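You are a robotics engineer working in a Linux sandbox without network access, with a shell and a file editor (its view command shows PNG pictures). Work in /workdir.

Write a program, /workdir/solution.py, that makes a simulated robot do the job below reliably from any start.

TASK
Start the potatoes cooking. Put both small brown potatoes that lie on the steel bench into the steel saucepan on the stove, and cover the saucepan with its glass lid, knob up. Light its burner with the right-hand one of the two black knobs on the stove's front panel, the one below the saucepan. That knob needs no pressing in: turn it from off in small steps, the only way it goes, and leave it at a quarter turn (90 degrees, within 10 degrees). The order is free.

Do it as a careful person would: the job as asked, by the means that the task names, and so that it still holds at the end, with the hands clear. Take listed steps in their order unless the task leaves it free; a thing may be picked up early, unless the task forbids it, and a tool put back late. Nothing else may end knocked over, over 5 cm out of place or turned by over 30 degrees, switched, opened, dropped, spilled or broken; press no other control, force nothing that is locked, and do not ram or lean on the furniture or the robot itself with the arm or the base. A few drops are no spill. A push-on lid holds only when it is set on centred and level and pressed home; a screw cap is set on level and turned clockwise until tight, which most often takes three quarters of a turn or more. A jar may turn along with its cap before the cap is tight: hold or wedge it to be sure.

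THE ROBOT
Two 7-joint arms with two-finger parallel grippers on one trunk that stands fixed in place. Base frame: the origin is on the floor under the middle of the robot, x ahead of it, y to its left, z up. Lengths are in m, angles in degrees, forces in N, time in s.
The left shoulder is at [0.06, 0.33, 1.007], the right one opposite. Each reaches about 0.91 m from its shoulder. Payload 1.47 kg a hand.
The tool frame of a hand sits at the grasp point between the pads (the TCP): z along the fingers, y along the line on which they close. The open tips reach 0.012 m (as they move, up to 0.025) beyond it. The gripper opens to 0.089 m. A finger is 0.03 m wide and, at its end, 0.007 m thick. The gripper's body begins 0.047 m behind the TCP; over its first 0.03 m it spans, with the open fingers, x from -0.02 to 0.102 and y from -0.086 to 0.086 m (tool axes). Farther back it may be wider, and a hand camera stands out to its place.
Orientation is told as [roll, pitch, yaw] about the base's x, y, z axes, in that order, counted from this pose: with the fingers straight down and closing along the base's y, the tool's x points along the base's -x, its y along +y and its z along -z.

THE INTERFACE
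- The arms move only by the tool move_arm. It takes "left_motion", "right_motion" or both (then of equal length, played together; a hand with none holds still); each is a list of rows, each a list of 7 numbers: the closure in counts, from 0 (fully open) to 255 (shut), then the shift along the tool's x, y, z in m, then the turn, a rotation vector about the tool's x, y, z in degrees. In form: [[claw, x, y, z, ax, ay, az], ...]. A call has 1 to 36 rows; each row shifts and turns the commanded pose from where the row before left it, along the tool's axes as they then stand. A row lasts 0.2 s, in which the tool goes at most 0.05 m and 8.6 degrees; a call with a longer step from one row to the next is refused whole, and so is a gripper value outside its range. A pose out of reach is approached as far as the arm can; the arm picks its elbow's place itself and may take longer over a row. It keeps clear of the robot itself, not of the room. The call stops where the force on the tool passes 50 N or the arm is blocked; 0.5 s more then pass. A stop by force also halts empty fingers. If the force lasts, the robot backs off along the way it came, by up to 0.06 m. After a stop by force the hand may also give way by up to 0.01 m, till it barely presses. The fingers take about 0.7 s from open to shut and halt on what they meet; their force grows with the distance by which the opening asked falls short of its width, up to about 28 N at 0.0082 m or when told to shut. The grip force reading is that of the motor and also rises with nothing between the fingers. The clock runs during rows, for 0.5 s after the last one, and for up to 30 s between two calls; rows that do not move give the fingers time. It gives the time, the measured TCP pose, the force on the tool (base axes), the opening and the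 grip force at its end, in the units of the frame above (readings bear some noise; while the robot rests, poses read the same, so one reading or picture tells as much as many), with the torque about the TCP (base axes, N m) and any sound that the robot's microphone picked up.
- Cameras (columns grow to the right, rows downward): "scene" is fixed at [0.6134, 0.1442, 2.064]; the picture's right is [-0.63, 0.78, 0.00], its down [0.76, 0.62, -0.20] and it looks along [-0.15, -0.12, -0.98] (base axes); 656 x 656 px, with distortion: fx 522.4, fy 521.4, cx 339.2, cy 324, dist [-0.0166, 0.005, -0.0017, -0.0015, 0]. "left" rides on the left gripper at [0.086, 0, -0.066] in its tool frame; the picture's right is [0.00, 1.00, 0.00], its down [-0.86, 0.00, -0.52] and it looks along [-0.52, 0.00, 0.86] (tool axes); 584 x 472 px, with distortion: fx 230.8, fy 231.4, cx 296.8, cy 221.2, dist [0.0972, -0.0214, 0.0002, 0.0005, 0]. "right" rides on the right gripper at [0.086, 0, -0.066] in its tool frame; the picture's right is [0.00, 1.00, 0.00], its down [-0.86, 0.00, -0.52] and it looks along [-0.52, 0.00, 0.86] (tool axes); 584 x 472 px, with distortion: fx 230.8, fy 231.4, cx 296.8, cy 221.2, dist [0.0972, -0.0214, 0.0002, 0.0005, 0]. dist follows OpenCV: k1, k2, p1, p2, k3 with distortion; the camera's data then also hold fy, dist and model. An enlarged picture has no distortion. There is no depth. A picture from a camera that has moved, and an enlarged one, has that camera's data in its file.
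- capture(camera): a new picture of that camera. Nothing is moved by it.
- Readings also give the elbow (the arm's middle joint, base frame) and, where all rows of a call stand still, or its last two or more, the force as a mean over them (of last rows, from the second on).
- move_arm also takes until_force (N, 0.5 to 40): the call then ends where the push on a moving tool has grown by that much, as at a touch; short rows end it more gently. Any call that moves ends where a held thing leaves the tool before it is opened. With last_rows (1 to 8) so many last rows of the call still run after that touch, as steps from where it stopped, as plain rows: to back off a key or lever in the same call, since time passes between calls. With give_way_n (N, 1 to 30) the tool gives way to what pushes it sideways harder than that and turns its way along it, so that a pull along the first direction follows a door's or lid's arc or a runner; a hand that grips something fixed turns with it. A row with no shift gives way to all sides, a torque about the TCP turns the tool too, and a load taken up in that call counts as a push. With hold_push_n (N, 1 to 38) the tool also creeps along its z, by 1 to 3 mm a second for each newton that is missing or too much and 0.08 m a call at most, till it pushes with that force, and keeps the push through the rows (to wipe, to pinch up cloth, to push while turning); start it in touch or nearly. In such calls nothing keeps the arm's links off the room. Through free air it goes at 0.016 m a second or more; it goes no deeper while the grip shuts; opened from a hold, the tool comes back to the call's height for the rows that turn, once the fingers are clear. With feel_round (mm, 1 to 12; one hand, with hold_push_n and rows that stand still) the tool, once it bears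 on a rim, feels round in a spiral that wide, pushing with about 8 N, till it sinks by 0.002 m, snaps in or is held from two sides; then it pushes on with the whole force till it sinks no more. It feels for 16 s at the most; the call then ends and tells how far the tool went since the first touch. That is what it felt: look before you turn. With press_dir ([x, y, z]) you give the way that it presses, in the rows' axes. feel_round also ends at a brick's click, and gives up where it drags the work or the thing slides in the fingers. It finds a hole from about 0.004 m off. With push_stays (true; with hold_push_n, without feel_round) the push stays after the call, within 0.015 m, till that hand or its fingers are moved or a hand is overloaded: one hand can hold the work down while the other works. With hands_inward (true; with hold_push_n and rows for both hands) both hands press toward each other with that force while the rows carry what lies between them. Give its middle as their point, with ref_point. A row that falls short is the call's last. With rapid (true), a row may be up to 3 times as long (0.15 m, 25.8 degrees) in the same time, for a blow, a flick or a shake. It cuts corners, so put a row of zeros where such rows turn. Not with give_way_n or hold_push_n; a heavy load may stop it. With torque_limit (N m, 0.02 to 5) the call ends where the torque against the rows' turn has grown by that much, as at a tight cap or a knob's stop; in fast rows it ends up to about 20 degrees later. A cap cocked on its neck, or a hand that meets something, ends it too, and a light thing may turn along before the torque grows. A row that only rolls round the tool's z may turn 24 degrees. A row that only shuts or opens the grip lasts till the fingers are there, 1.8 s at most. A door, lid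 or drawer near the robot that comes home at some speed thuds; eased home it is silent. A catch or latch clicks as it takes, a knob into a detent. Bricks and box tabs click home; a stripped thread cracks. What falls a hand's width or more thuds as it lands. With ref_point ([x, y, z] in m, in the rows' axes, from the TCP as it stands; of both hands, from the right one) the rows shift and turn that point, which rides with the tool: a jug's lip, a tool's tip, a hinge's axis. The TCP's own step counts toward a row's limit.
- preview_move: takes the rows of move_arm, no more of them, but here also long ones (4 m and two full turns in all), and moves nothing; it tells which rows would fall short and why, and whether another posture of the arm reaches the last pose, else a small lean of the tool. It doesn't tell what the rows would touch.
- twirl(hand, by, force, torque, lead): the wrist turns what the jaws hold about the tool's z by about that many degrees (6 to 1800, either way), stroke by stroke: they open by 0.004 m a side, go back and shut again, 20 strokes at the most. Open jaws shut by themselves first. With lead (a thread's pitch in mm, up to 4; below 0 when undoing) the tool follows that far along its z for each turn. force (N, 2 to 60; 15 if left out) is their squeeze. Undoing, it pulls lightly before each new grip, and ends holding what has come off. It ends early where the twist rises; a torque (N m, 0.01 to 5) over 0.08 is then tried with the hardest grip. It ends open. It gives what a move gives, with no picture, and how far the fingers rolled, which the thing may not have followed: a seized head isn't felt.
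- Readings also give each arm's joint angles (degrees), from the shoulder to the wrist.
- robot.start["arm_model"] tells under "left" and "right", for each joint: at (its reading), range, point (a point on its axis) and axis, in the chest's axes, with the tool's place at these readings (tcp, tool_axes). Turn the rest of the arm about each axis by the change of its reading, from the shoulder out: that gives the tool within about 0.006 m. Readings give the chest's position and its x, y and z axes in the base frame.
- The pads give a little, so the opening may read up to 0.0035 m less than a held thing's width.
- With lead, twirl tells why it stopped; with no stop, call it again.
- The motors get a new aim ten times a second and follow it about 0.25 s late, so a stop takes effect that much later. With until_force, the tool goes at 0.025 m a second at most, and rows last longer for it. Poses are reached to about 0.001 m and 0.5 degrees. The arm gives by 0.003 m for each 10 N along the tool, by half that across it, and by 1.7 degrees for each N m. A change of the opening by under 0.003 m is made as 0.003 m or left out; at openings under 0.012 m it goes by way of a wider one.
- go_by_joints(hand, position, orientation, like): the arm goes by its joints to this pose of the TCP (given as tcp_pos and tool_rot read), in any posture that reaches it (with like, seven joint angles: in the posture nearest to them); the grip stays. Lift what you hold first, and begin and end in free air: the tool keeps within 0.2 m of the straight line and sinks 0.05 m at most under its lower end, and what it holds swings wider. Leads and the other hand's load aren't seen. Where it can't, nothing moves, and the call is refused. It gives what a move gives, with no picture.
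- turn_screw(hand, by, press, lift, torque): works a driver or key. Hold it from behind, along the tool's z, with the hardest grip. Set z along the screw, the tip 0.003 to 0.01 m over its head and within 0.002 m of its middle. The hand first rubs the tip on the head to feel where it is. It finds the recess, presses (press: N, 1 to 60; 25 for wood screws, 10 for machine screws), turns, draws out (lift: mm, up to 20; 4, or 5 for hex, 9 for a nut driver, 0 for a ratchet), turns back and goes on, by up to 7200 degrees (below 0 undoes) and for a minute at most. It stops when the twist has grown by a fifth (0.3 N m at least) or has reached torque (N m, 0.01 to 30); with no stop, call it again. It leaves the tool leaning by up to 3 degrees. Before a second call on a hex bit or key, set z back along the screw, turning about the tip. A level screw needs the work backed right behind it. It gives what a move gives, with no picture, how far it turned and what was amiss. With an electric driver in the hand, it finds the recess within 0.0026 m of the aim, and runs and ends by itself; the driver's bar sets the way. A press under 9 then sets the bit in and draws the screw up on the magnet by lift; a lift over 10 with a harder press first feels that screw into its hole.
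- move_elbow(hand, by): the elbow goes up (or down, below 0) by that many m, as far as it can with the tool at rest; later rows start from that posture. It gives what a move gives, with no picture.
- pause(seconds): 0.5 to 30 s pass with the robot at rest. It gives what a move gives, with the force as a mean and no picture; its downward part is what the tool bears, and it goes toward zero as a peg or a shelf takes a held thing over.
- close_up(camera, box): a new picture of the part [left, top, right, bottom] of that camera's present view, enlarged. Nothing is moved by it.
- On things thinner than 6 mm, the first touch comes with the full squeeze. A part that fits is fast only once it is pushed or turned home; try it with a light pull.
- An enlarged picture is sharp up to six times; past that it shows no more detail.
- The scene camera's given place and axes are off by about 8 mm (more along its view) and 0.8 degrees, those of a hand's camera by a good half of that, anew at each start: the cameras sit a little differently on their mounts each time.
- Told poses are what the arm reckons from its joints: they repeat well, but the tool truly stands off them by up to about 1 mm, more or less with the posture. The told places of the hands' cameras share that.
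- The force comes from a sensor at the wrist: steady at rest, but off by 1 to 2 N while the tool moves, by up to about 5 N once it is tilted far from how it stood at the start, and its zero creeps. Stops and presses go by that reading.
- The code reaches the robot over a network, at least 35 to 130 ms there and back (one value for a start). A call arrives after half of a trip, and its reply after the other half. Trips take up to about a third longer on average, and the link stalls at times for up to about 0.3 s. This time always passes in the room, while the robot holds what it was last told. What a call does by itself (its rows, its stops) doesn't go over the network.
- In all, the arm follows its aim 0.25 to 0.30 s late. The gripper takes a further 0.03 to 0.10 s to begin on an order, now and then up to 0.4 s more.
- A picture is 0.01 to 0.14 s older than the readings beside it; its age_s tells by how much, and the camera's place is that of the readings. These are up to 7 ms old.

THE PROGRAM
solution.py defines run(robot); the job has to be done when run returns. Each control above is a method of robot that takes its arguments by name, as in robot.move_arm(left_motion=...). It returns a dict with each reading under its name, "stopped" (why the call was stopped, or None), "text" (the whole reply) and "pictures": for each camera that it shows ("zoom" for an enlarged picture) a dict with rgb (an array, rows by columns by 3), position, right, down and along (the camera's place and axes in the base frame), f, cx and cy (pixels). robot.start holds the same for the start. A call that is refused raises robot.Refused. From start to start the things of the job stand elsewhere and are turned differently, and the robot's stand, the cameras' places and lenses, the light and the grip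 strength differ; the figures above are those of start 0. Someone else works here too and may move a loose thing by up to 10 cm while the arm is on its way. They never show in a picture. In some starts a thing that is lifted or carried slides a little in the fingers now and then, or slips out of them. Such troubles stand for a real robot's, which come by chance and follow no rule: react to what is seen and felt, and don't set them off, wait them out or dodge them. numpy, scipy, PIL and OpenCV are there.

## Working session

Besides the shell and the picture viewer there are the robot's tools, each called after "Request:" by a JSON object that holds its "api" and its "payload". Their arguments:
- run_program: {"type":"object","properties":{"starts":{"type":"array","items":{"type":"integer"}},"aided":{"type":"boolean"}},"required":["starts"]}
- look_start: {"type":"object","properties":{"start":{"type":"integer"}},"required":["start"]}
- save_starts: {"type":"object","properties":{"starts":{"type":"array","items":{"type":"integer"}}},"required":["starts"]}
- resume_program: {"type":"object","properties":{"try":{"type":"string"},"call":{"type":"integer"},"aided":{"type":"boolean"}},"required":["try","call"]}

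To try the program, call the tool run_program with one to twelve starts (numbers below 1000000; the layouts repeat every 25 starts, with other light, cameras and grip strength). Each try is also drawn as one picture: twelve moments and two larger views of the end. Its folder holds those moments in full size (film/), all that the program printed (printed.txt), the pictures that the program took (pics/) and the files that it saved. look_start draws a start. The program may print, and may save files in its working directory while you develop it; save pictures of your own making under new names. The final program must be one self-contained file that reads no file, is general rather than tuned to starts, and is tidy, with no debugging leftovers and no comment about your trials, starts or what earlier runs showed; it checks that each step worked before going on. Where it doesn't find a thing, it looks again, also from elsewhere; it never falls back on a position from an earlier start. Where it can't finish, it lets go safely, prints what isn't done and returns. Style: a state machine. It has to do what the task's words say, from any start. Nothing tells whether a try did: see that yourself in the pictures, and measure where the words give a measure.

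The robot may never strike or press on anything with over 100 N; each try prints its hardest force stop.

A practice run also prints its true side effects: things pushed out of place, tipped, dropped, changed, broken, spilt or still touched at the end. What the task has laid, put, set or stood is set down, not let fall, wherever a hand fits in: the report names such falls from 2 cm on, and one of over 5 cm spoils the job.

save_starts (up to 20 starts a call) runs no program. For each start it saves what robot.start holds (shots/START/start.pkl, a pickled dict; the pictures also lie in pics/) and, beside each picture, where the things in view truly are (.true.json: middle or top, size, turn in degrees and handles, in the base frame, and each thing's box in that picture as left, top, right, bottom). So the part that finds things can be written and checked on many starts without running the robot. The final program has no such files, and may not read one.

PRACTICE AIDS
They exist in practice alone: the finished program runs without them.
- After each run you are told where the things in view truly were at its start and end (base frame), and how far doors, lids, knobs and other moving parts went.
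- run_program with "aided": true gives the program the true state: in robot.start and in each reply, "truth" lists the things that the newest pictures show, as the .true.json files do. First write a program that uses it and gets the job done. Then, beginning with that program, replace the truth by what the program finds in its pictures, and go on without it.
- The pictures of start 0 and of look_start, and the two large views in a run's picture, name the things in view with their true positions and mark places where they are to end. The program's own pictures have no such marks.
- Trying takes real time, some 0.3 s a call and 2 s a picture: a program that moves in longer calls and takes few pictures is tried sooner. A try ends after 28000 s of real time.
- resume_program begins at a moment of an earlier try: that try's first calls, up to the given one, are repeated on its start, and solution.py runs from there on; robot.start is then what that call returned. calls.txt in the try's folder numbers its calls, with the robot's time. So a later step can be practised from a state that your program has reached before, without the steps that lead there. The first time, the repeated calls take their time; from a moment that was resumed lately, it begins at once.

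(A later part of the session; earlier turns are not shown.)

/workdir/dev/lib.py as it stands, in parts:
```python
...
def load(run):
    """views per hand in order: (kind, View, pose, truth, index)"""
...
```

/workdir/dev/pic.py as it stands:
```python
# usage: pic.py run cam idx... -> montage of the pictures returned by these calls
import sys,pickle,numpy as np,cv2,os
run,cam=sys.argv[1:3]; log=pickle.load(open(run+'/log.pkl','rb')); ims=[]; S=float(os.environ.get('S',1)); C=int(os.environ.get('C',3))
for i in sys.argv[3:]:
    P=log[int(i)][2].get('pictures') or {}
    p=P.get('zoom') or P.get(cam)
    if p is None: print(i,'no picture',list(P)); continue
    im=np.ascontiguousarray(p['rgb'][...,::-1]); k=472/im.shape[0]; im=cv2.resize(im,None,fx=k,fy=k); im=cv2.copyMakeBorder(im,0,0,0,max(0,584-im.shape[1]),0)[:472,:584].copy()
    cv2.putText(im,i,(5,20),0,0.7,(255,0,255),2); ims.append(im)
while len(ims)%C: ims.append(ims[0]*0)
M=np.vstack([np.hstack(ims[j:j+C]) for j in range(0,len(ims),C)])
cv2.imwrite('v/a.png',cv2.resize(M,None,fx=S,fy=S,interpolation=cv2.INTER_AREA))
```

Request:
{"api": "run_program", "payload": {"starts": [4,5,9,10,1,2,7,8], "aided": true}}

```text
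start 4: the program ran to its end; ended at 192 s after 88 calls; force stops 0; side effects: none; picture: runs/010_start4/film.png
truly, at the start (base frame, m): new potato middle [0.601, -0.02, 0.796], turned -34.0 degrees; saucepan middle [0.752, -0.174, 0.967], turned -125.0 degrees; new potato middle [0.424, -0.371, 0.796], turned 7.0 degrees; saucepan lid middle [0.491, 0.239, 0.809], turned -6.0 degrees; right knob of the stove middle [0.625, -0.05, 0.832], turned to 0.0 degrees (shut 0.0, open 160.0)
truly, at the end (base frame, m): new potato middle [0.821, -0.121, 0.945], turned 65.0 degrees; saucepan middle [0.752, -0.174, 0.967], turned -125.0 degrees; new potato middle [0.823, -0.07, 0.943], turned 109.0 degrees; saucepan lid middle [0.798, -0.106, 1.034], turned -66.0 degrees; right knob of the stove middle [0.625, -0.05, 0.832], turned to 0.0 degrees (shut 0.0, open 160.0); right pan support middle [0.8, -0.106, 0.898], turned -90.0 degrees; wooden wok spatula middle [0.746, 0.189, 0.998], turned -106.0 degrees; sliver of ginger middle [0.762, 0.213, 0.93], turned -64.0 degrees; sliver of ginger middle [0.8, 0.219, 0.926], turned -71.0 degrees; sliver of ginger middle [0.821, 0.223, 0.925], turned -142.0 degrees; sliver of ginger middle [0.868, 0.218, 0.934], turned -126.0 degrees; sliver of ginger middle [0.794, 0.239, 0.926], turned -46.0 degrees; sliver of ginger middle [0.814, 0.235, 0.923], turned -157.0 degrees; sliver of ginger middle [0.832, 0.235, 0.929], turned 170.0 degrees; sliver of ginger middle [0.837, 0.235, 0.928], turned -73.0 degrees; sliver of ginger middle [0.797, 0.239, 0.924], turned -172.0 degrees
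truly, parts that move: right knob of the stove turns from 0 (shut) to 160 (open) degrees: 0 at the start, 0 to 0 on the way, 0 at the end; left knob of the stove turns from 0 (shut) to 160 (open) degrees: 0 at the start, 0 to 0 on the way, 0 at the end
check_lid: the left arm has no free way to [0.42 0.27 1.15]
find_lid: the left arm has no free way to [0.42 0.27 1.15]
check_lid: the left arm has no free way to [0.42 0.27 1.15]
find_lid: the left arm has no free way to [0.42 0.27 1.15]
check_lid: the left arm has no free way to [0.42 0.27 1.15]
find_lid: the left arm has no free way to [0.42 0.27 1.15]
check_lid: the left arm has no free way to [0.42 0.27 1.15]
find_lid: the left arm has no free way to [0.42 0.27 1.15]
check_lid: the left arm has no free way to [0.42 0.27 1.15]
find_lid: the left arm has no free way to [0.42 0.27 1.15]
check_lid: the left arm has no free way to [0.42 0.27 1.15]
find_lid: the left arm has no free way to [0.42 0.27 1.15]
Not done: knob

start 5: the program ran to its end; ended at 213 s after 111 calls; force stops 0; side effects: none; picture: runs/010_start5/film.png
truly, at the start (base frame, m): new potato middle [0.407, -0.268, 0.796], turned -48.0 degrees; saucepan middle [0.702, -0.074, 0.967], turned -125.0 degrees; new potato middle [0.497, -0.289, 0.796], turned -71.0 degrees; saucepan lid middle [0.49, 0.165, 0.809], turned -166.0 degrees; right knob of the stove middle [0.575, 0.05, 0.832], turned to 0.0 degrees (shut 0.0, open 160.0)
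truly, at the end (base frame, m): new potato middle [0.764, -0.026, 0.945], turned 83.0 degrees; saucepan middle [0.702, -0.074, 0.967], turned -125.0 degrees; new potato middle [0.775, 0.028, 0.943], turned 87.0 degrees; saucepan lid middle [0.75, -0.005, 1.033], turned -162.0 degrees; right knob of the stove middle [0.575, 0.05, 0.832], turned to 89.4 degrees (shut 0.0, open 160.0); wooden wok spatula middle [0.696, 0.289, 0.998], turned -106.0 degrees; left knob of the stove middle [0.575, 0.34, 0.832], turned to 0.0 degrees (shut 0.0, open 160.0); chip of garlic middle [0.602, -0.279, 0.797], turned 166.0 degrees; piece of spring onion middle [0.613, -0.28, 0.793], turned 148.0 degrees; piece of spring onion middle [0.615, -0.289, 0.797], turned 53.0 degrees; chip of garlic middle [0.599, -0.299, 0.794], turned -61.0 degrees; white bowl with a dark rim middle [0.63, -0.3, 0.81], turned -90.0 degrees; piece of spring onion middle [0.623, -0.273, 0.792], turned -64.0 degrees; piece of spring onion middle [0.633, -0.272, 0.792], turned 40.0 degrees; piece of spring onion middle [0.615, -0.306, 0.796], turned -26.0 degrees; chip of garlic middle [0.607, -0.302, 0.79], turned -94.0 degrees
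truly, parts that move: right knob of the stove turns from 0 (shut) to 160 (open) degrees: 0 at the start, 0 to 89.8 on the way, 89.4 at the end; left knob of the stove turns from 0 (shut) to 160 (open) degrees: 0 at the start, 0 to 0 on the way, 0 at the end
All done.

start 9: the program ran to its end; ended at 206 s after 103 calls; force stops 0; side effects: none; picture: runs/010_start9/film.png
truly, at the start (base frame, m): new potato middle [0.251, -0.087, 0.796], turned 66.0 degrees; saucepan middle [0.652, -0.124, 0.967], turned -125.0 degrees; new potato middle [0.282, -0.423, 0.796], turned 178.0 degrees; saucepan lid middle [0.334, 0.442, 0.809], turned 9.0 degrees; right knob of the stove middle [0.525, 0.0, 0.832], turned to 0.0 degrees (shut 0.0, open 160.0); wooden wok spatula middle [0.646, 0.239, 0.998], turned -106.0 degrees; sliver of ginger middle [0.662, 0.264, 0.93], turned -64.0 degrees; left knob of the stove middle [0.525, 0.29, 0.832], turned to 0.0 degrees (shut 0.0, open 160.0)
truly, at the end (base frame, m): new potato middle [0.716, -0.076, 0.945], turned 75.0 degrees; saucepan middle [0.652, -0.124, 0.967], turned -125.0 degrees; new potato middle [0.728, -0.024, 0.943], turned -82.0 degrees; saucepan lid middle [0.701, -0.055, 1.034], turned 23.0 degrees; right knob of the stove middle [0.525, 0.0, 0.832], turned to 89.4 degrees (shut 0.0, open 160.0); wooden wok spatula middle [0.646, 0.239, 0.998], turned -106.0 degrees; right pan support middle [0.7, -0.056, 0.898], turned -90.0 degrees; wok middle [0.7, 0.35, 0.969], turned -90.0 degrees; left knob of the stove middle [0.525, 0.29, 0.832], turned to 0.0 degrees (shut 0.0, open 160.0); sliver of ginger middle [0.662, 0.264, 0.93], turned -64.0 degrees; chip of garlic middle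 [0.552, -0.329, 0.797], turned 166.0 degrees; sliver of ginger middle [0.689, 0.313, 0.923], turned 167.0 degrees; slice of ginger middle [0.702, 0.406, 0.923], turned -25.0 degrees; piece of spring onion middle [0.563, -0.33, 0.793], turned 148.0 degrees; piece of spring onion middle [0.565, -0.339, 0.797], turned 53.0 degrees; white bowl with a dark rim middle [0.58, -0.35, 0.81], turned -90.0 degrees
truly, parts that move: right knob of the stove turns from 0 (shut) to 160 (open) degrees: 0 at the start, 0 to 89.8 on the way, 89.4 at the end; left knob of the stove turns from 0 (shut) to 160 (open) degrees: 0 at the start, 0 to 0 on the way, 0 at the end
All done.

start 10: the program ran to its end; ended at 180 s after 82 calls; force stops 0; side effects: none; picture: runs/010_start10/film.png
truly, at the start (base frame, m): new potato middle [0.466, -0.078, 0.796], turned 61.0 degrees; saucepan middle [0.752, -0.174, 0.967], turned -125.0 degrees; new potato middle [0.537, -0.409, 0.796], turned 129.0 degrees; saucepan lid middle [0.525, 0.345, 0.809], turned -173.0 degrees; right knob of the stove middle [0.625, -0.05, 0.832], turned to 0.0 degrees (shut 0.0, open 160.0)
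truly, at the end (base frame, m): new potato middle [0.832, -0.112, 0.945], turned -33.0 degrees; saucepan middle [0.752, -0.174, 0.967], turned -125.0 degrees; new potato middle [0.805, -0.055, 0.943], turned 117.0 degrees; saucepan lid middle [0.799, -0.105, 1.034], turned 127.0 degrees; right knob of the stove middle [0.625, -0.05, 0.832], turned to 0.0 degrees (shut 0.0, open 160.0); right pan support middle [0.8, -0.106, 0.898], turned -90.0 degrees; wooden wok spatula middle [0.746, 0.189, 0.998], turned -106.0 degrees; sliver of ginger middle [0.762, 0.213, 0.93], turned -64.0 degrees; sliver of ginger middle [0.8, 0.219, 0.926], turned -71.0 degrees; sliver of ginger middle [0.821, 0.223, 0.925], turned -142.0 degrees; sliver of ginger middle [0.868, 0.218, 0.934], turned -126.0 degrees; sliver of ginger middle [0.794, 0.239, 0.926], turned -46.0 degrees; sliver of ginger middle [0.814, 0.235, 0.923], turned -157.0 degrees; sliver of ginger middle [0.832, 0.235, 0.929], turned 170.0 degrees; sliver of ginger middle [0.797, 0.239, 0.924], turned -172.0 degrees; sliver of ginger middle [0.801, 0.244, 0.926], turned -179.0 degrees
truly, parts that move: right knob of the stove turns from 0 (shut) to 160 (open) degrees: 0 at the start, 0 to 0 on the way, 0 at the end; left knob of the stove turns from 0 (shut) to 160 (open) degrees: 0 at the start, 0 to 0 on the way, 0 at the end
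check_lid: the left arm has no free way to [0.42 0.27 1.15]
find_lid: the left arm has no free way to [0.42 0.27 1.15]
check_lid: the left arm has no free way to [0.42 0.27 1.15]
find_lid: the left arm has no free way to [0.42 0.27 1.15]
check_lid: the left arm has no free way to [0.42 0.27 1.15]
find_lid: the left arm has no free way to [0.42 0.27 1.15]
check_lid: the left arm has no free way to [0.42 0.27 1.15]
find_lid: the left arm has no free way to [0.42 0.27 1.15]
check_lid: the left arm has no free way to [0.42 0.27 1.15]
find_lid: the left arm has no free way to [0.42 0.27 1.15]
check_lid: the left arm has no free way to [0.42 0.27 1.15]
find_lid: the left arm has no free way to [0.42 0.27 1.15]
Not done: knob

start 1: the program ran to its end; ended at 324 s after 150 calls; force stops 0; side effects: none; picture: runs/010_start1/film.png
truly, at the start (base frame, m): new potato middle [0.354, -0.146, 0.796], turned 44.0 degrees; saucepan middle [0.702, -0.174, 0.967], turned -125.0 degrees; new potato middle [0.344, -0.29, 0.796], turned -127.0 degrees; saucepan lid middle [0.435, 0.301, 0.809], turned -30.0 degrees; right knob of the stove middle [0.575, -0.05, 0.832], turned to 0.0 degrees (shut 0.0, open 160.0)
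truly, at the end (base frame, m): new potato middle [0.779, -0.098, 0.945], turned -42.0 degrees; saucepan middle [0.702, -0.174, 0.967], turned -125.0 degrees; new potato middle [0.761, -0.052, 0.943], turned -125.0 degrees; saucepan lid middle [0.749, -0.106, 1.034], turned -109.0 degrees; right knob of the stove middle [0.575, -0.05, 0.832], turned to 90.2 degrees (shut 0.0, open 160.0); right pan support middle [0.75, -0.106, 0.898], turned -90.0 degrees; wooden wok spatula middle [0.696, 0.189, 0.998], turned -106.0 degrees; left knob of the stove middle [0.575, 0.24, 0.832], turned to 0.0 degrees (shut 0.0, open 160.0); wok middle [0.75, 0.3, 0.969], turned -90.0 degrees; chip of garlic middle [0.602, -0.379, 0.797], turned 166.0 degrees; piece of spring onion middle [0.613, -0.38, 0.793], turned 148.0 degrees; slice of ginger middle [0.752, 0.356, 0.923], turned -25.0 degrees; piece of spring onion middle [0.623, -0.373, 0.792], turned -64.0 degrees
truly, parts that move: right knob of the stove turns from 0 (shut) to 160 (open) degrees: 0 at the start, 0 to 90.7 on the way, 90.2 at the end; left knob of the stove turns from 0 (shut) to 160 (open) degrees: 0 at the start, 0 to 0 on the way, 0 at the end
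release_potato: the saucepan does not show where it should
release_potato: the saucepan does not show where it should
All done.

start 2: the program ran to its end; ended at 238 s after 116 calls; force stops 0; side effects: none; picture: runs/010_start2/film.png
truly, at the start (base frame, m): new potato middle [0.27, 0.078, 0.796], turned -105.0 degrees; saucepan middle [0.652, -0.124, 0.967], turned -125.0 degrees; new potato middle [0.332, -0.364, 0.796], turned -42.0 degrees; saucepan lid middle [0.411, 0.413, 0.809], turned 109.0 degrees; right knob of the stove middle [0.525, 0.0, 0.832], turned to 0.0 degrees (shut 0.0, open 160.0); wooden wok spatula middle [0.646, 0.239, 0.998], turned -106.0 degrees; sliver of ginger middle [0.662, 0.264, 0.93], turned -64.0 degrees; left knob of the stove middle [0.525, 0.29, 0.832], turned to 0.0 degrees (shut 0.0, open 160.0)
truly, at the end (base frame, m): new potato middle [0.721, -0.071, 0.945], turned -88.0 degrees; saucepan middle [0.652, -0.124, 0.967], turned -125.0 degrees; new potato middle [0.709, -0.017, 0.943], turned -60.0 degrees; saucepan lid middle [0.7, -0.055, 1.033], turned 108.0 degrees; right knob of the stove middle [0.525, 0.0, 0.832], turned to 89.3 degrees (shut 0.0, open 160.0); wooden wok spatula middle [0.646, 0.239, 0.998], turned -106.0 degrees; right pan support middle [0.7, -0.056, 0.898], turned -90.0 degrees; wok middle [0.7, 0.35, 0.969], turned -90.0 degrees; left knob of the stove middle [0.525, 0.29, 0.832], turned to 0.0 degrees (shut 0.0, open 160.0); sliver of ginger middle [0.662, 0.264, 0.93], turned -64.0 degrees; chip of garlic middle [0.552, -0.33, 0.797], turned 166.0 degrees; sliver of ginger middle [0.689, 0.313, 0.923], turned 167.0 degrees; piece of spring onion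 middle [0.563, -0.33, 0.793], turned 148.0 degrees; slice of ginger middle [0.702, 0.406, 0.923], turned -25.0 degrees; piece of spring onion middle [0.573, -0.323, 0.792], turned -64.0 degrees; piece of spring onion middle [0.565, -0.339, 0.797], turned 53.0 degrees
truly, parts that move: right knob of the stove turns from 0 (shut) to 160 (open) degrees: 0 at the start, 0 to 89.9 on the way, 89.3 at the end; left knob of the stove turns from 0 (shut) to 160 (open) degrees: 0 at the start, 0 to 0 on the way, 0 at the end
All done.

start 7: the program ran to its end; ended at 217 s after 111 calls; force stops 0; side effects: none; picture: runs/010_start7/film.png
truly, at the start (base frame, m): new potato middle [0.383, 0.024, 0.796], turned 9.0 degrees; saucepan middle [0.652, -0.074, 0.967], turned -125.0 degrees; new potato middle [0.442, -0.283, 0.796], turned -129.0 degrees; saucepan lid middle [0.426, 0.431, 0.809], turned -176.0 degrees; right knob of the stove middle [0.525, 0.05, 0.832], turned to 0.0 degrees (shut 0.0, open 160.0); wooden wok spatula middle [0.646, 0.289, 0.998], turned -106.0 degrees
truly, at the end (base frame, m): new potato middle [0.718, -0.026, 0.945], turned 77.0 degrees; saucepan middle [0.652, -0.074, 0.967], turned -125.0 degrees; new potato middle [0.726, 0.027, 0.943], turned -60.0 degrees; saucepan lid middle [0.701, -0.005, 1.034], turned -179.0 degrees; right knob of the stove middle [0.525, 0.05, 0.832], turned to 89.3 degrees (shut 0.0, open 160.0); wooden wok spatula middle [0.646, 0.289, 0.998], turned -106.0 degrees; left knob of the stove middle [0.525, 0.34, 0.832], turned to 0.0 degrees (shut 0.0, open 160.0); wok middle [0.7, 0.4, 0.969], turned -90.0 degrees; chip of garlic middle [0.552, -0.28, 0.797], turned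 166.0 degrees; right pan support middle [0.7, -0.006, 0.898], turned -90.0 degrees; sliver of ginger middle [0.662, 0.314, 0.93], turned -64.0 degrees; piece of spring onion middle [0.563, -0.28, 0.793], turned 148.0 degrees; white bowl with a dark rim middle [0.58, -0.3, 0.81], turned -90.0 degrees; piece of spring onion middle [0.565, -0.289, 0.797], turned 53.0 degrees; piece of spring onion middle [0.573, -0.273, 0.792], turned -64.0 degrees; chip of garlic middle [0.549, -0.299, 0.794], turned -61.0 degrees
truly, parts that move: right knob of the stove turns from 0 (shut) to 160 (open) degrees: 0 at the start, 0 to 89.7 on the way, 89.3 at the end; left knob of the stove turns from 0 (shut) to 160 (open) degrees: 0 at the start, 0 to 0 on the way, 0 at the end
All done.

start 8: the program ran to its end; ended at 315 s after 145 calls; force stops 0; side effects: none; picture: runs/010_start8/film.png
truly, at the start (base frame, m): new potato middle [0.433, -0.371, 0.796], turned 97.0 degrees; saucepan middle [0.702, -0.124, 0.967], turned -125.0 degrees; new potato middle [0.316, -0.221, 0.796], turned -35.0 degrees; saucepan lid middle [0.482, 0.105, 0.809], turned -15.0 degrees; right knob of the stove middle [0.575, 0.0, 0.832], turned to 0.0 degrees (shut 0.0, open 160.0); wooden wok spatula middle [0.696, 0.239, 0.998], turned -106.0 degrees
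truly, at the end (base frame, m): new potato middle [0.77, -0.073, 0.945], turned 151.0 degrees; saucepan middle [0.702, -0.124, 0.967], turned -125.0 degrees; new potato middle [0.774, -0.025, 0.943], turned 133.0 degrees; saucepan lid middle [0.751, -0.056, 1.034], turned -15.0 degrees; right knob of the stove middle [0.575, 0.0, 0.832], turned to 89.3 degrees (shut 0.0, open 160.0); wooden wok spatula middle [0.696, 0.239, 0.998], turned -106.0 degrees; right pan support middle [0.75, -0.056, 0.898], turned -90.0 degrees; left knob of the stove middle [0.575, 0.29, 0.832], turned to 0.0 degrees (shut 0.0, open 160.0); chip of garlic middle [0.602, -0.329, 0.797], turned 166.0 degrees; piece of spring onion middle [0.613, -0.33, 0.793], turned 148.0 degrees; wok middle [0.75, 0.35, 0.969], turned -90.0 degrees; piece of spring onion middle [0.615, -0.339, 0.797], turned 53.0 degrees; piece of spring onion middle [0.623, -0.323, 0.792], turned -64.0 degrees; chip of garlic middle [0.599, -0.349, 0.794], turned -61.0 degrees; white bowl with a dark rim middle [0.63, -0.35, 0.81], turned -90.0 degrees; piece of spring onion middle [0.633, -0.322, 0.792], turned 40.0 degrees
truly, parts that move: right knob of the stove turns from 0 (shut) to 160 (open) degrees: 0 at the start, 0 to 89.8 on the way, 89.3 at the end; left knob of the stove turns from 0 (shut) to 160 (open) degrees: 0 at the start, 0 to 0 on the way, 0 at the end
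release_potato: the hand does not get down into the pan
All done.
```

```bash
cd /workdir; tail -22 runs/010_start4/trace.txt | cut -c1-170 | head -12; echo; grep -B1 "# pan" runs/010_start1/trace.txt | grep -v "^--" | cut -c1-100 | paste - - ; echo; grep -A1 "release_potato" runs/010_start8/trace.txt | grep -v "^--" | cut -c1-200 | head -32
```

```text
[75] carry_lid mo l t167.4 p[0.7378 -0.1038 1.0924] r[0.1 53.9 149.7] q[-130 -38 156 73 26 19 -13] F[0.7 -0.3 -2.8] T[-0.03 0.03 0.02] w0.0407 
[76] carry_lid mo l t168.6 p[0.7929 -0.1031 1.0917] r[0.1 53.8 149.7] q[-137 -52 153 49 32 30 -14] F[0.6 -0.2 -3.1] T[-0.04 0.02 0.03] w0.0407 
[77] set_lid capture
      # lid fit [ 0.001  -0.001   0.0018] [-0. -0.] 1.2668506
[78] set_lid mo l t171.3 p[0.7919 -0.102 1.088] r[0.1 53.9 149.7] q[-136 -52 154 50 32 28 -15] F[0.5 -0.6 -3.0] T[-0.03 0.0 0.06] w0.0407 
[79] set_lid capture
      # lid fit [0.0005 0.0003 0.0003] [-0. -0.] 1.2489438
[80] set_lid mo l t176.4 p[0.7926 -0.1024 1.0668] r[0.1 54.2 149.7] q[-136 -52 154 54 34 25 -17] F[0.4 -0.9 -1.2] T[-0.04 -0.04 0.04] w0.0407 STOP stopped in row 14 (left
      # short 0.006419542038684668
[81] set_lid mo l t177.8 p[0.7928 -0.1024 1.0666] r[0.4 53.8 149.9] q[-136 -52 154 53 34 26 -16] F[0.6 -0.7 -0.1] T[-0.03 -0.02 0.07] w0.0889 
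[82] set_lid mo l t179.4 p[0.7646 -0.0859 1.1094] r[0.4 53.8 149.9] q[-131 -42 152 64 34 25 -18] F[0.5 -0.6 -0.2] T[-0.03 -0.02 0.05] w0.0889 
[83] check_lid capture

[11] find_pan capture	      # pan [ 0.7495 -0.1045  1.012 ] 0.6094905
[28] release_potato capture	      # pan [ 0.7485 -0.1055  1.012 ] 0.29006732
[35] count_potatoes capture	      # pan [ 0.75  -0.105  1.012] 0.61932564
[48] release_potato capture	      # pan [ 0.7515 -0.108   1.012 ] 0.14147787
[55] count_potatoes capture	      # pan [ 0.75   -0.1045  1.012 ] 0.590589
[69] release_potato capture	      # pan [ 0.7537 -0.1083  1.012 ] 0.14163934
[76] count_potatoes capture	      # pan [ 0.7492 -0.1053  1.012 ] 0.61742127
[89] release_potato capture	      # pan [ 0.7505 -0.107   1.012 ] 0.2565428
[98] count_potatoes capture	      # pan [ 0.75   -0.1045  1.012 ] 0.6159811
[104] sight_pan capture	      # pan [ 0.7525 -0.1043  1.012 ] 0.5093959

[31] release_potato capture
      # pan [ 0.75  -0.054  1.012] 0.40503445
[32] release_potato mo r t63.1 p[0.7496 -0.0806 1.0605] r[16.9 11.4 -81.7] q[33 49 -40 42 40 79 -90] F[-0.6 0.4 0.3] T[-0.07 -0.06 -0.02] w0.0388 
[33] release_potato mo r t68.3 p[0.7636 -0.0314 0.9588] r[16.9 11.4 -81.7] q[36 56 -36 47 41 67 -89] F[-0.6 0.4 1.0] T[-0.1 -0.06 -0.02] w0.0388 
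      # short 0.0009550502626405579
[34] release_potato mo r t69.3 p[0.7637 -0.0315 0.9586] r[16.9 11.4 -81.7] q[36 56 -36 47 41 67 -89] F[-0.4 0.1 0.9] T[-0.04 -0.03 0.0] w0.0485 
[35] release_potato mo r t72.9 p[0.749 -0.0809 1.0586] r[16.8 11.4 -81.7] q[33 49 -40 43 40 78 -90] F[-0.4 0.2 0.4] T[-0.05 -0.05 -0.01] w0.0485 
[36] count_potatoes mo r t76.0 p[0.6606 -0.0954 1.1207] r[-0.2 50.2 -159.9] q[99 13 -80 112 32 18 -22] F[-0.9 0.2 2.0] T[-0.1 0.11 -0.06] w0.0485 
[55] release_potato capture
      # pan [ 0.7527 -0.059   1.012 ] 0.16168681
[56] release_potato mo r t119.1 p[0.7188 -0.013 1.0605] r[-16.6 11.6 125.1] q[45 49 -41 43 24 76 72] F[-0.1 0.1 0.5] T[0.01 0.01 -0.01] w0.0395 
[57] release_potato mo r t124.6 p[0.7712 -0.0579 0.9783] r[-17.0 11.6 125.2] q[39 55 -38 46 26 66 66] F[0.1 0.2 0.8] T[-0.02 0.06 0.0] w0.0395 STOP stopped in row 25 (right hand): the force on the too
      # short 0.025236202190488707
[58] release_potato mo r t128.1 p[0.7193 -0.0125 1.0591] r[-16.7 11.1 125.2] q[44 49 -39 43 22 76 72] F[0.2 0.0 0.7] T[0.0 0.06 0.0] w0.0395 
[59] release_potato mo r t133.4 p[0.7676 -0.0589 0.976] r[-16.6 11.2 125.2] q[39 54 -36 49 24 65 67] F[-0.1 0.2 0.4] T[-0.02 0.01 -0.01] w0.0391 STOP stopped in row 24 (right hand): the force on the t
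      # short 0.022284574637686738
[60] release_potato mo r t136.8 p[0.7195 -0.0122 1.0598] r[-16.6 11.2 125.2] q[43 49 -37 42 21 76 73] F[0.4 0.0 0.4] T[0.02 0.09 0.01] w0.0391 
[61] release_potato mo r t142.3 p[0.7659 -0.0594 0.9751] r[-16.9 11.2 125.2] q[39 52 -35 51 23 63 67] F[0.4 0.3 1.3] T[-0.01 0.05 -0.01] w0.0391 STOP stopped in row 25 (right hand): the force on the t
      # short 0.019732251221721977
[62] release_potato mo r t145.7 p[0.7203 -0.0128 1.0587] r[-16.4 11.5 125.2] q[42 49 -35 41 20 76 73] F[0.3 -0.3 0.3] T[0.04 0.06 0.01] w0.0391 
[63] make_safe mo r t150.9 p[0.4515 -0.0778 0.8319] r[-16.5 11.8 125.2] q[57 5 -24 142 -30 18 114] F[0.3 0.2 0.8] T[-0.01 0.09 -0.01] w0.0388 
[82] release_potato capture
      # pan [ 0.7505 -0.057   1.012 ] 0.24306868
[83] release_potato mo r t195.1 p[0.72 -0.0131 1.0615] r[-16.7 11.2 125.2] q[42 48 -35 42 20 76 73] F[0.1 -0.2 0.4] T[0.05 0.05 0.02] w0.0409 
[84] release_potato mo r t200.4 p[0.7704 -0.0581 0.9801] r[-16.7 11.2 125.2] q[37 54 -33 46 22 66 68] F[0.4 -0.2 1.1] T[0.04 0.09 0.0] w0.0409 STOP stopped in row 24 (right hand): the force on the too
      # short 0.027655254661812626
[85] release_potato mo r t204.3 p[0.7216 -0.0131 1.0579] r[-16.7 11.2 125.2] q[42 49 -34 42 19 75 74] F[0.2 0.2 0.7] T[-0.04 0.07 0.0] w0.0409 
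[86] release_potato mo r t209.6 p[0.7694 -0.0593 0.9787] r[-17.1 11.3 125.1] q[37 52 -32 48 21 64 68] F[0.4 0.0 1.6] T[0.02 0.13 0.0] w0.0405 STOP stopped in row 24 (right hand): the force on the tool
      # short 0.024185211590032816
[87] release_potato mo r t213.0 p[0.7217 -0.015 1.0598] r[-17.0 11.3 125.1] q[42 47 -33 44 17 74 74] F[0.1 0.1 0.3] T[-0.01 0.05 0.0] w0.0409 
[88] release_potato mo r t218.6 p[0.7701 -0.0637 0.9732] r[-17.4 11.3 125.1] q[37 51 -30 51 20 62 68] F[0.3 -0.2 2.8] T[0.01 0.07 -0.01] w0.0405 STOP stopped in row 25 (right hand): the force on the t
      # short 0.015604743442563237
```

```bash
cd /workdir; grep "in pan" runs/010_start8/trace.txt | cut -c1-150; python3 dev/pic.py runs/010_start8 right 55 82 39; cp v/a.png v/b.png;  python3 dev/pic.py runs/010_start1 right 28 48 69; python3 -c "
import cv2,numpy as np
cv2.imwrite('v/a.png',cv2.resize(np.vstack([cv2.imread('v/b.png'),cv2.imread('v/a.png')]),None,fx=.85,fy=.85))"; python3 - <<'EOF'
import pickle
d=pickle.load(open('/workdir/shots/3/start.pkl','rb')); print(d['arm_model']['left']['range'], d['arm_model']['right']['range'])
EOF
sed -n '/approach_lid/,/carry_lid/p' runs/010_start4/trace.txt | grep " mo " | cut -c1-130
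```

```text
      # in pan [(array([0.0189, 0.0284]), 0.52)]
      # in pan [(array([0.0222, 0.0302]), 0.53)]
      # in pan [(array([0.0297, 0.0348]), 0.59), (array([ 0.0219, -0.016 ]), 0.57), (array([0.0629, 0.0943]), 0.36), (array([0.0931, 0.0651]), 0.36)]
[[-175.0, 175.0], [-116.0, 118.0], [-175.0, 175.0], [-3.0, 181.0], [-175.0, 175.0], [-95.0, 178.0], [-175.0, 175.0]] [[-175.0, 175.0], [-116.0, 118.0], [-175.0, 175.0], [-3.0, 181.0], [-175.0, 175.0], [-95.0, 178.0], [-175.0, 175.0]]
[67] approach_lid mo l t148.7 p[0.4575 0.2206 0.8862] r[0.0 54.3 -149.7] q[-46 -52 86 162 -1 6 77] F[0.7 0.0 1.3] T[-0.17 0.15 0.0
[69] take_lid mo l t149.9 p[0.4572 0.2186 0.8861] r[0.0 54.2 -149.9] q[-45 -52 86 162 -1 6 77] F[0.7 0.2 1.3] T[-0.18 0.15 0.04] w
[70] take_lid mo l t152.8 p[0.4858 0.2351 0.842] r[0.0 54.2 -149.9] q[-63 -54 99 158 -1 -5 80] F[0.8 0.2 1.3] T[-0.18 0.16 0.05] w
[72] take_lid mo l t155.2 p[0.4856 0.2352 0.842] r[0.0 54.2 -149.9] q[-63 -54 99 159 -1 -5 80] F[0.8 0.2 1.4] T[-0.18 0.17 0.05] w
[73] take_lid mo l t156.5 p[0.4857 0.2352 0.842] r[0.0 54.2 -149.9] q[-63 -54 99 159 -1 -5 80] F[0.8 0.0 1.2] T[-0.13 0.15 0.04] w
[74] take_lid mo l t158.4 p[0.4855 0.2356 0.878] r[0.0 54.1 -149.9] q[-57 -51 90 159 -2 0 76] F[0.7 0.0 -2.0] T[-0.15 0.14 0.06] w
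[75] carry_lid mo l t167.4 p[0.7378 -0.1038 1.0924] r[0.1 53.9 149.7] q[-130 -38 156 73 26 19 -13] F[0.7 -0.3 -2.8] T[-0.03 0.03 0
```

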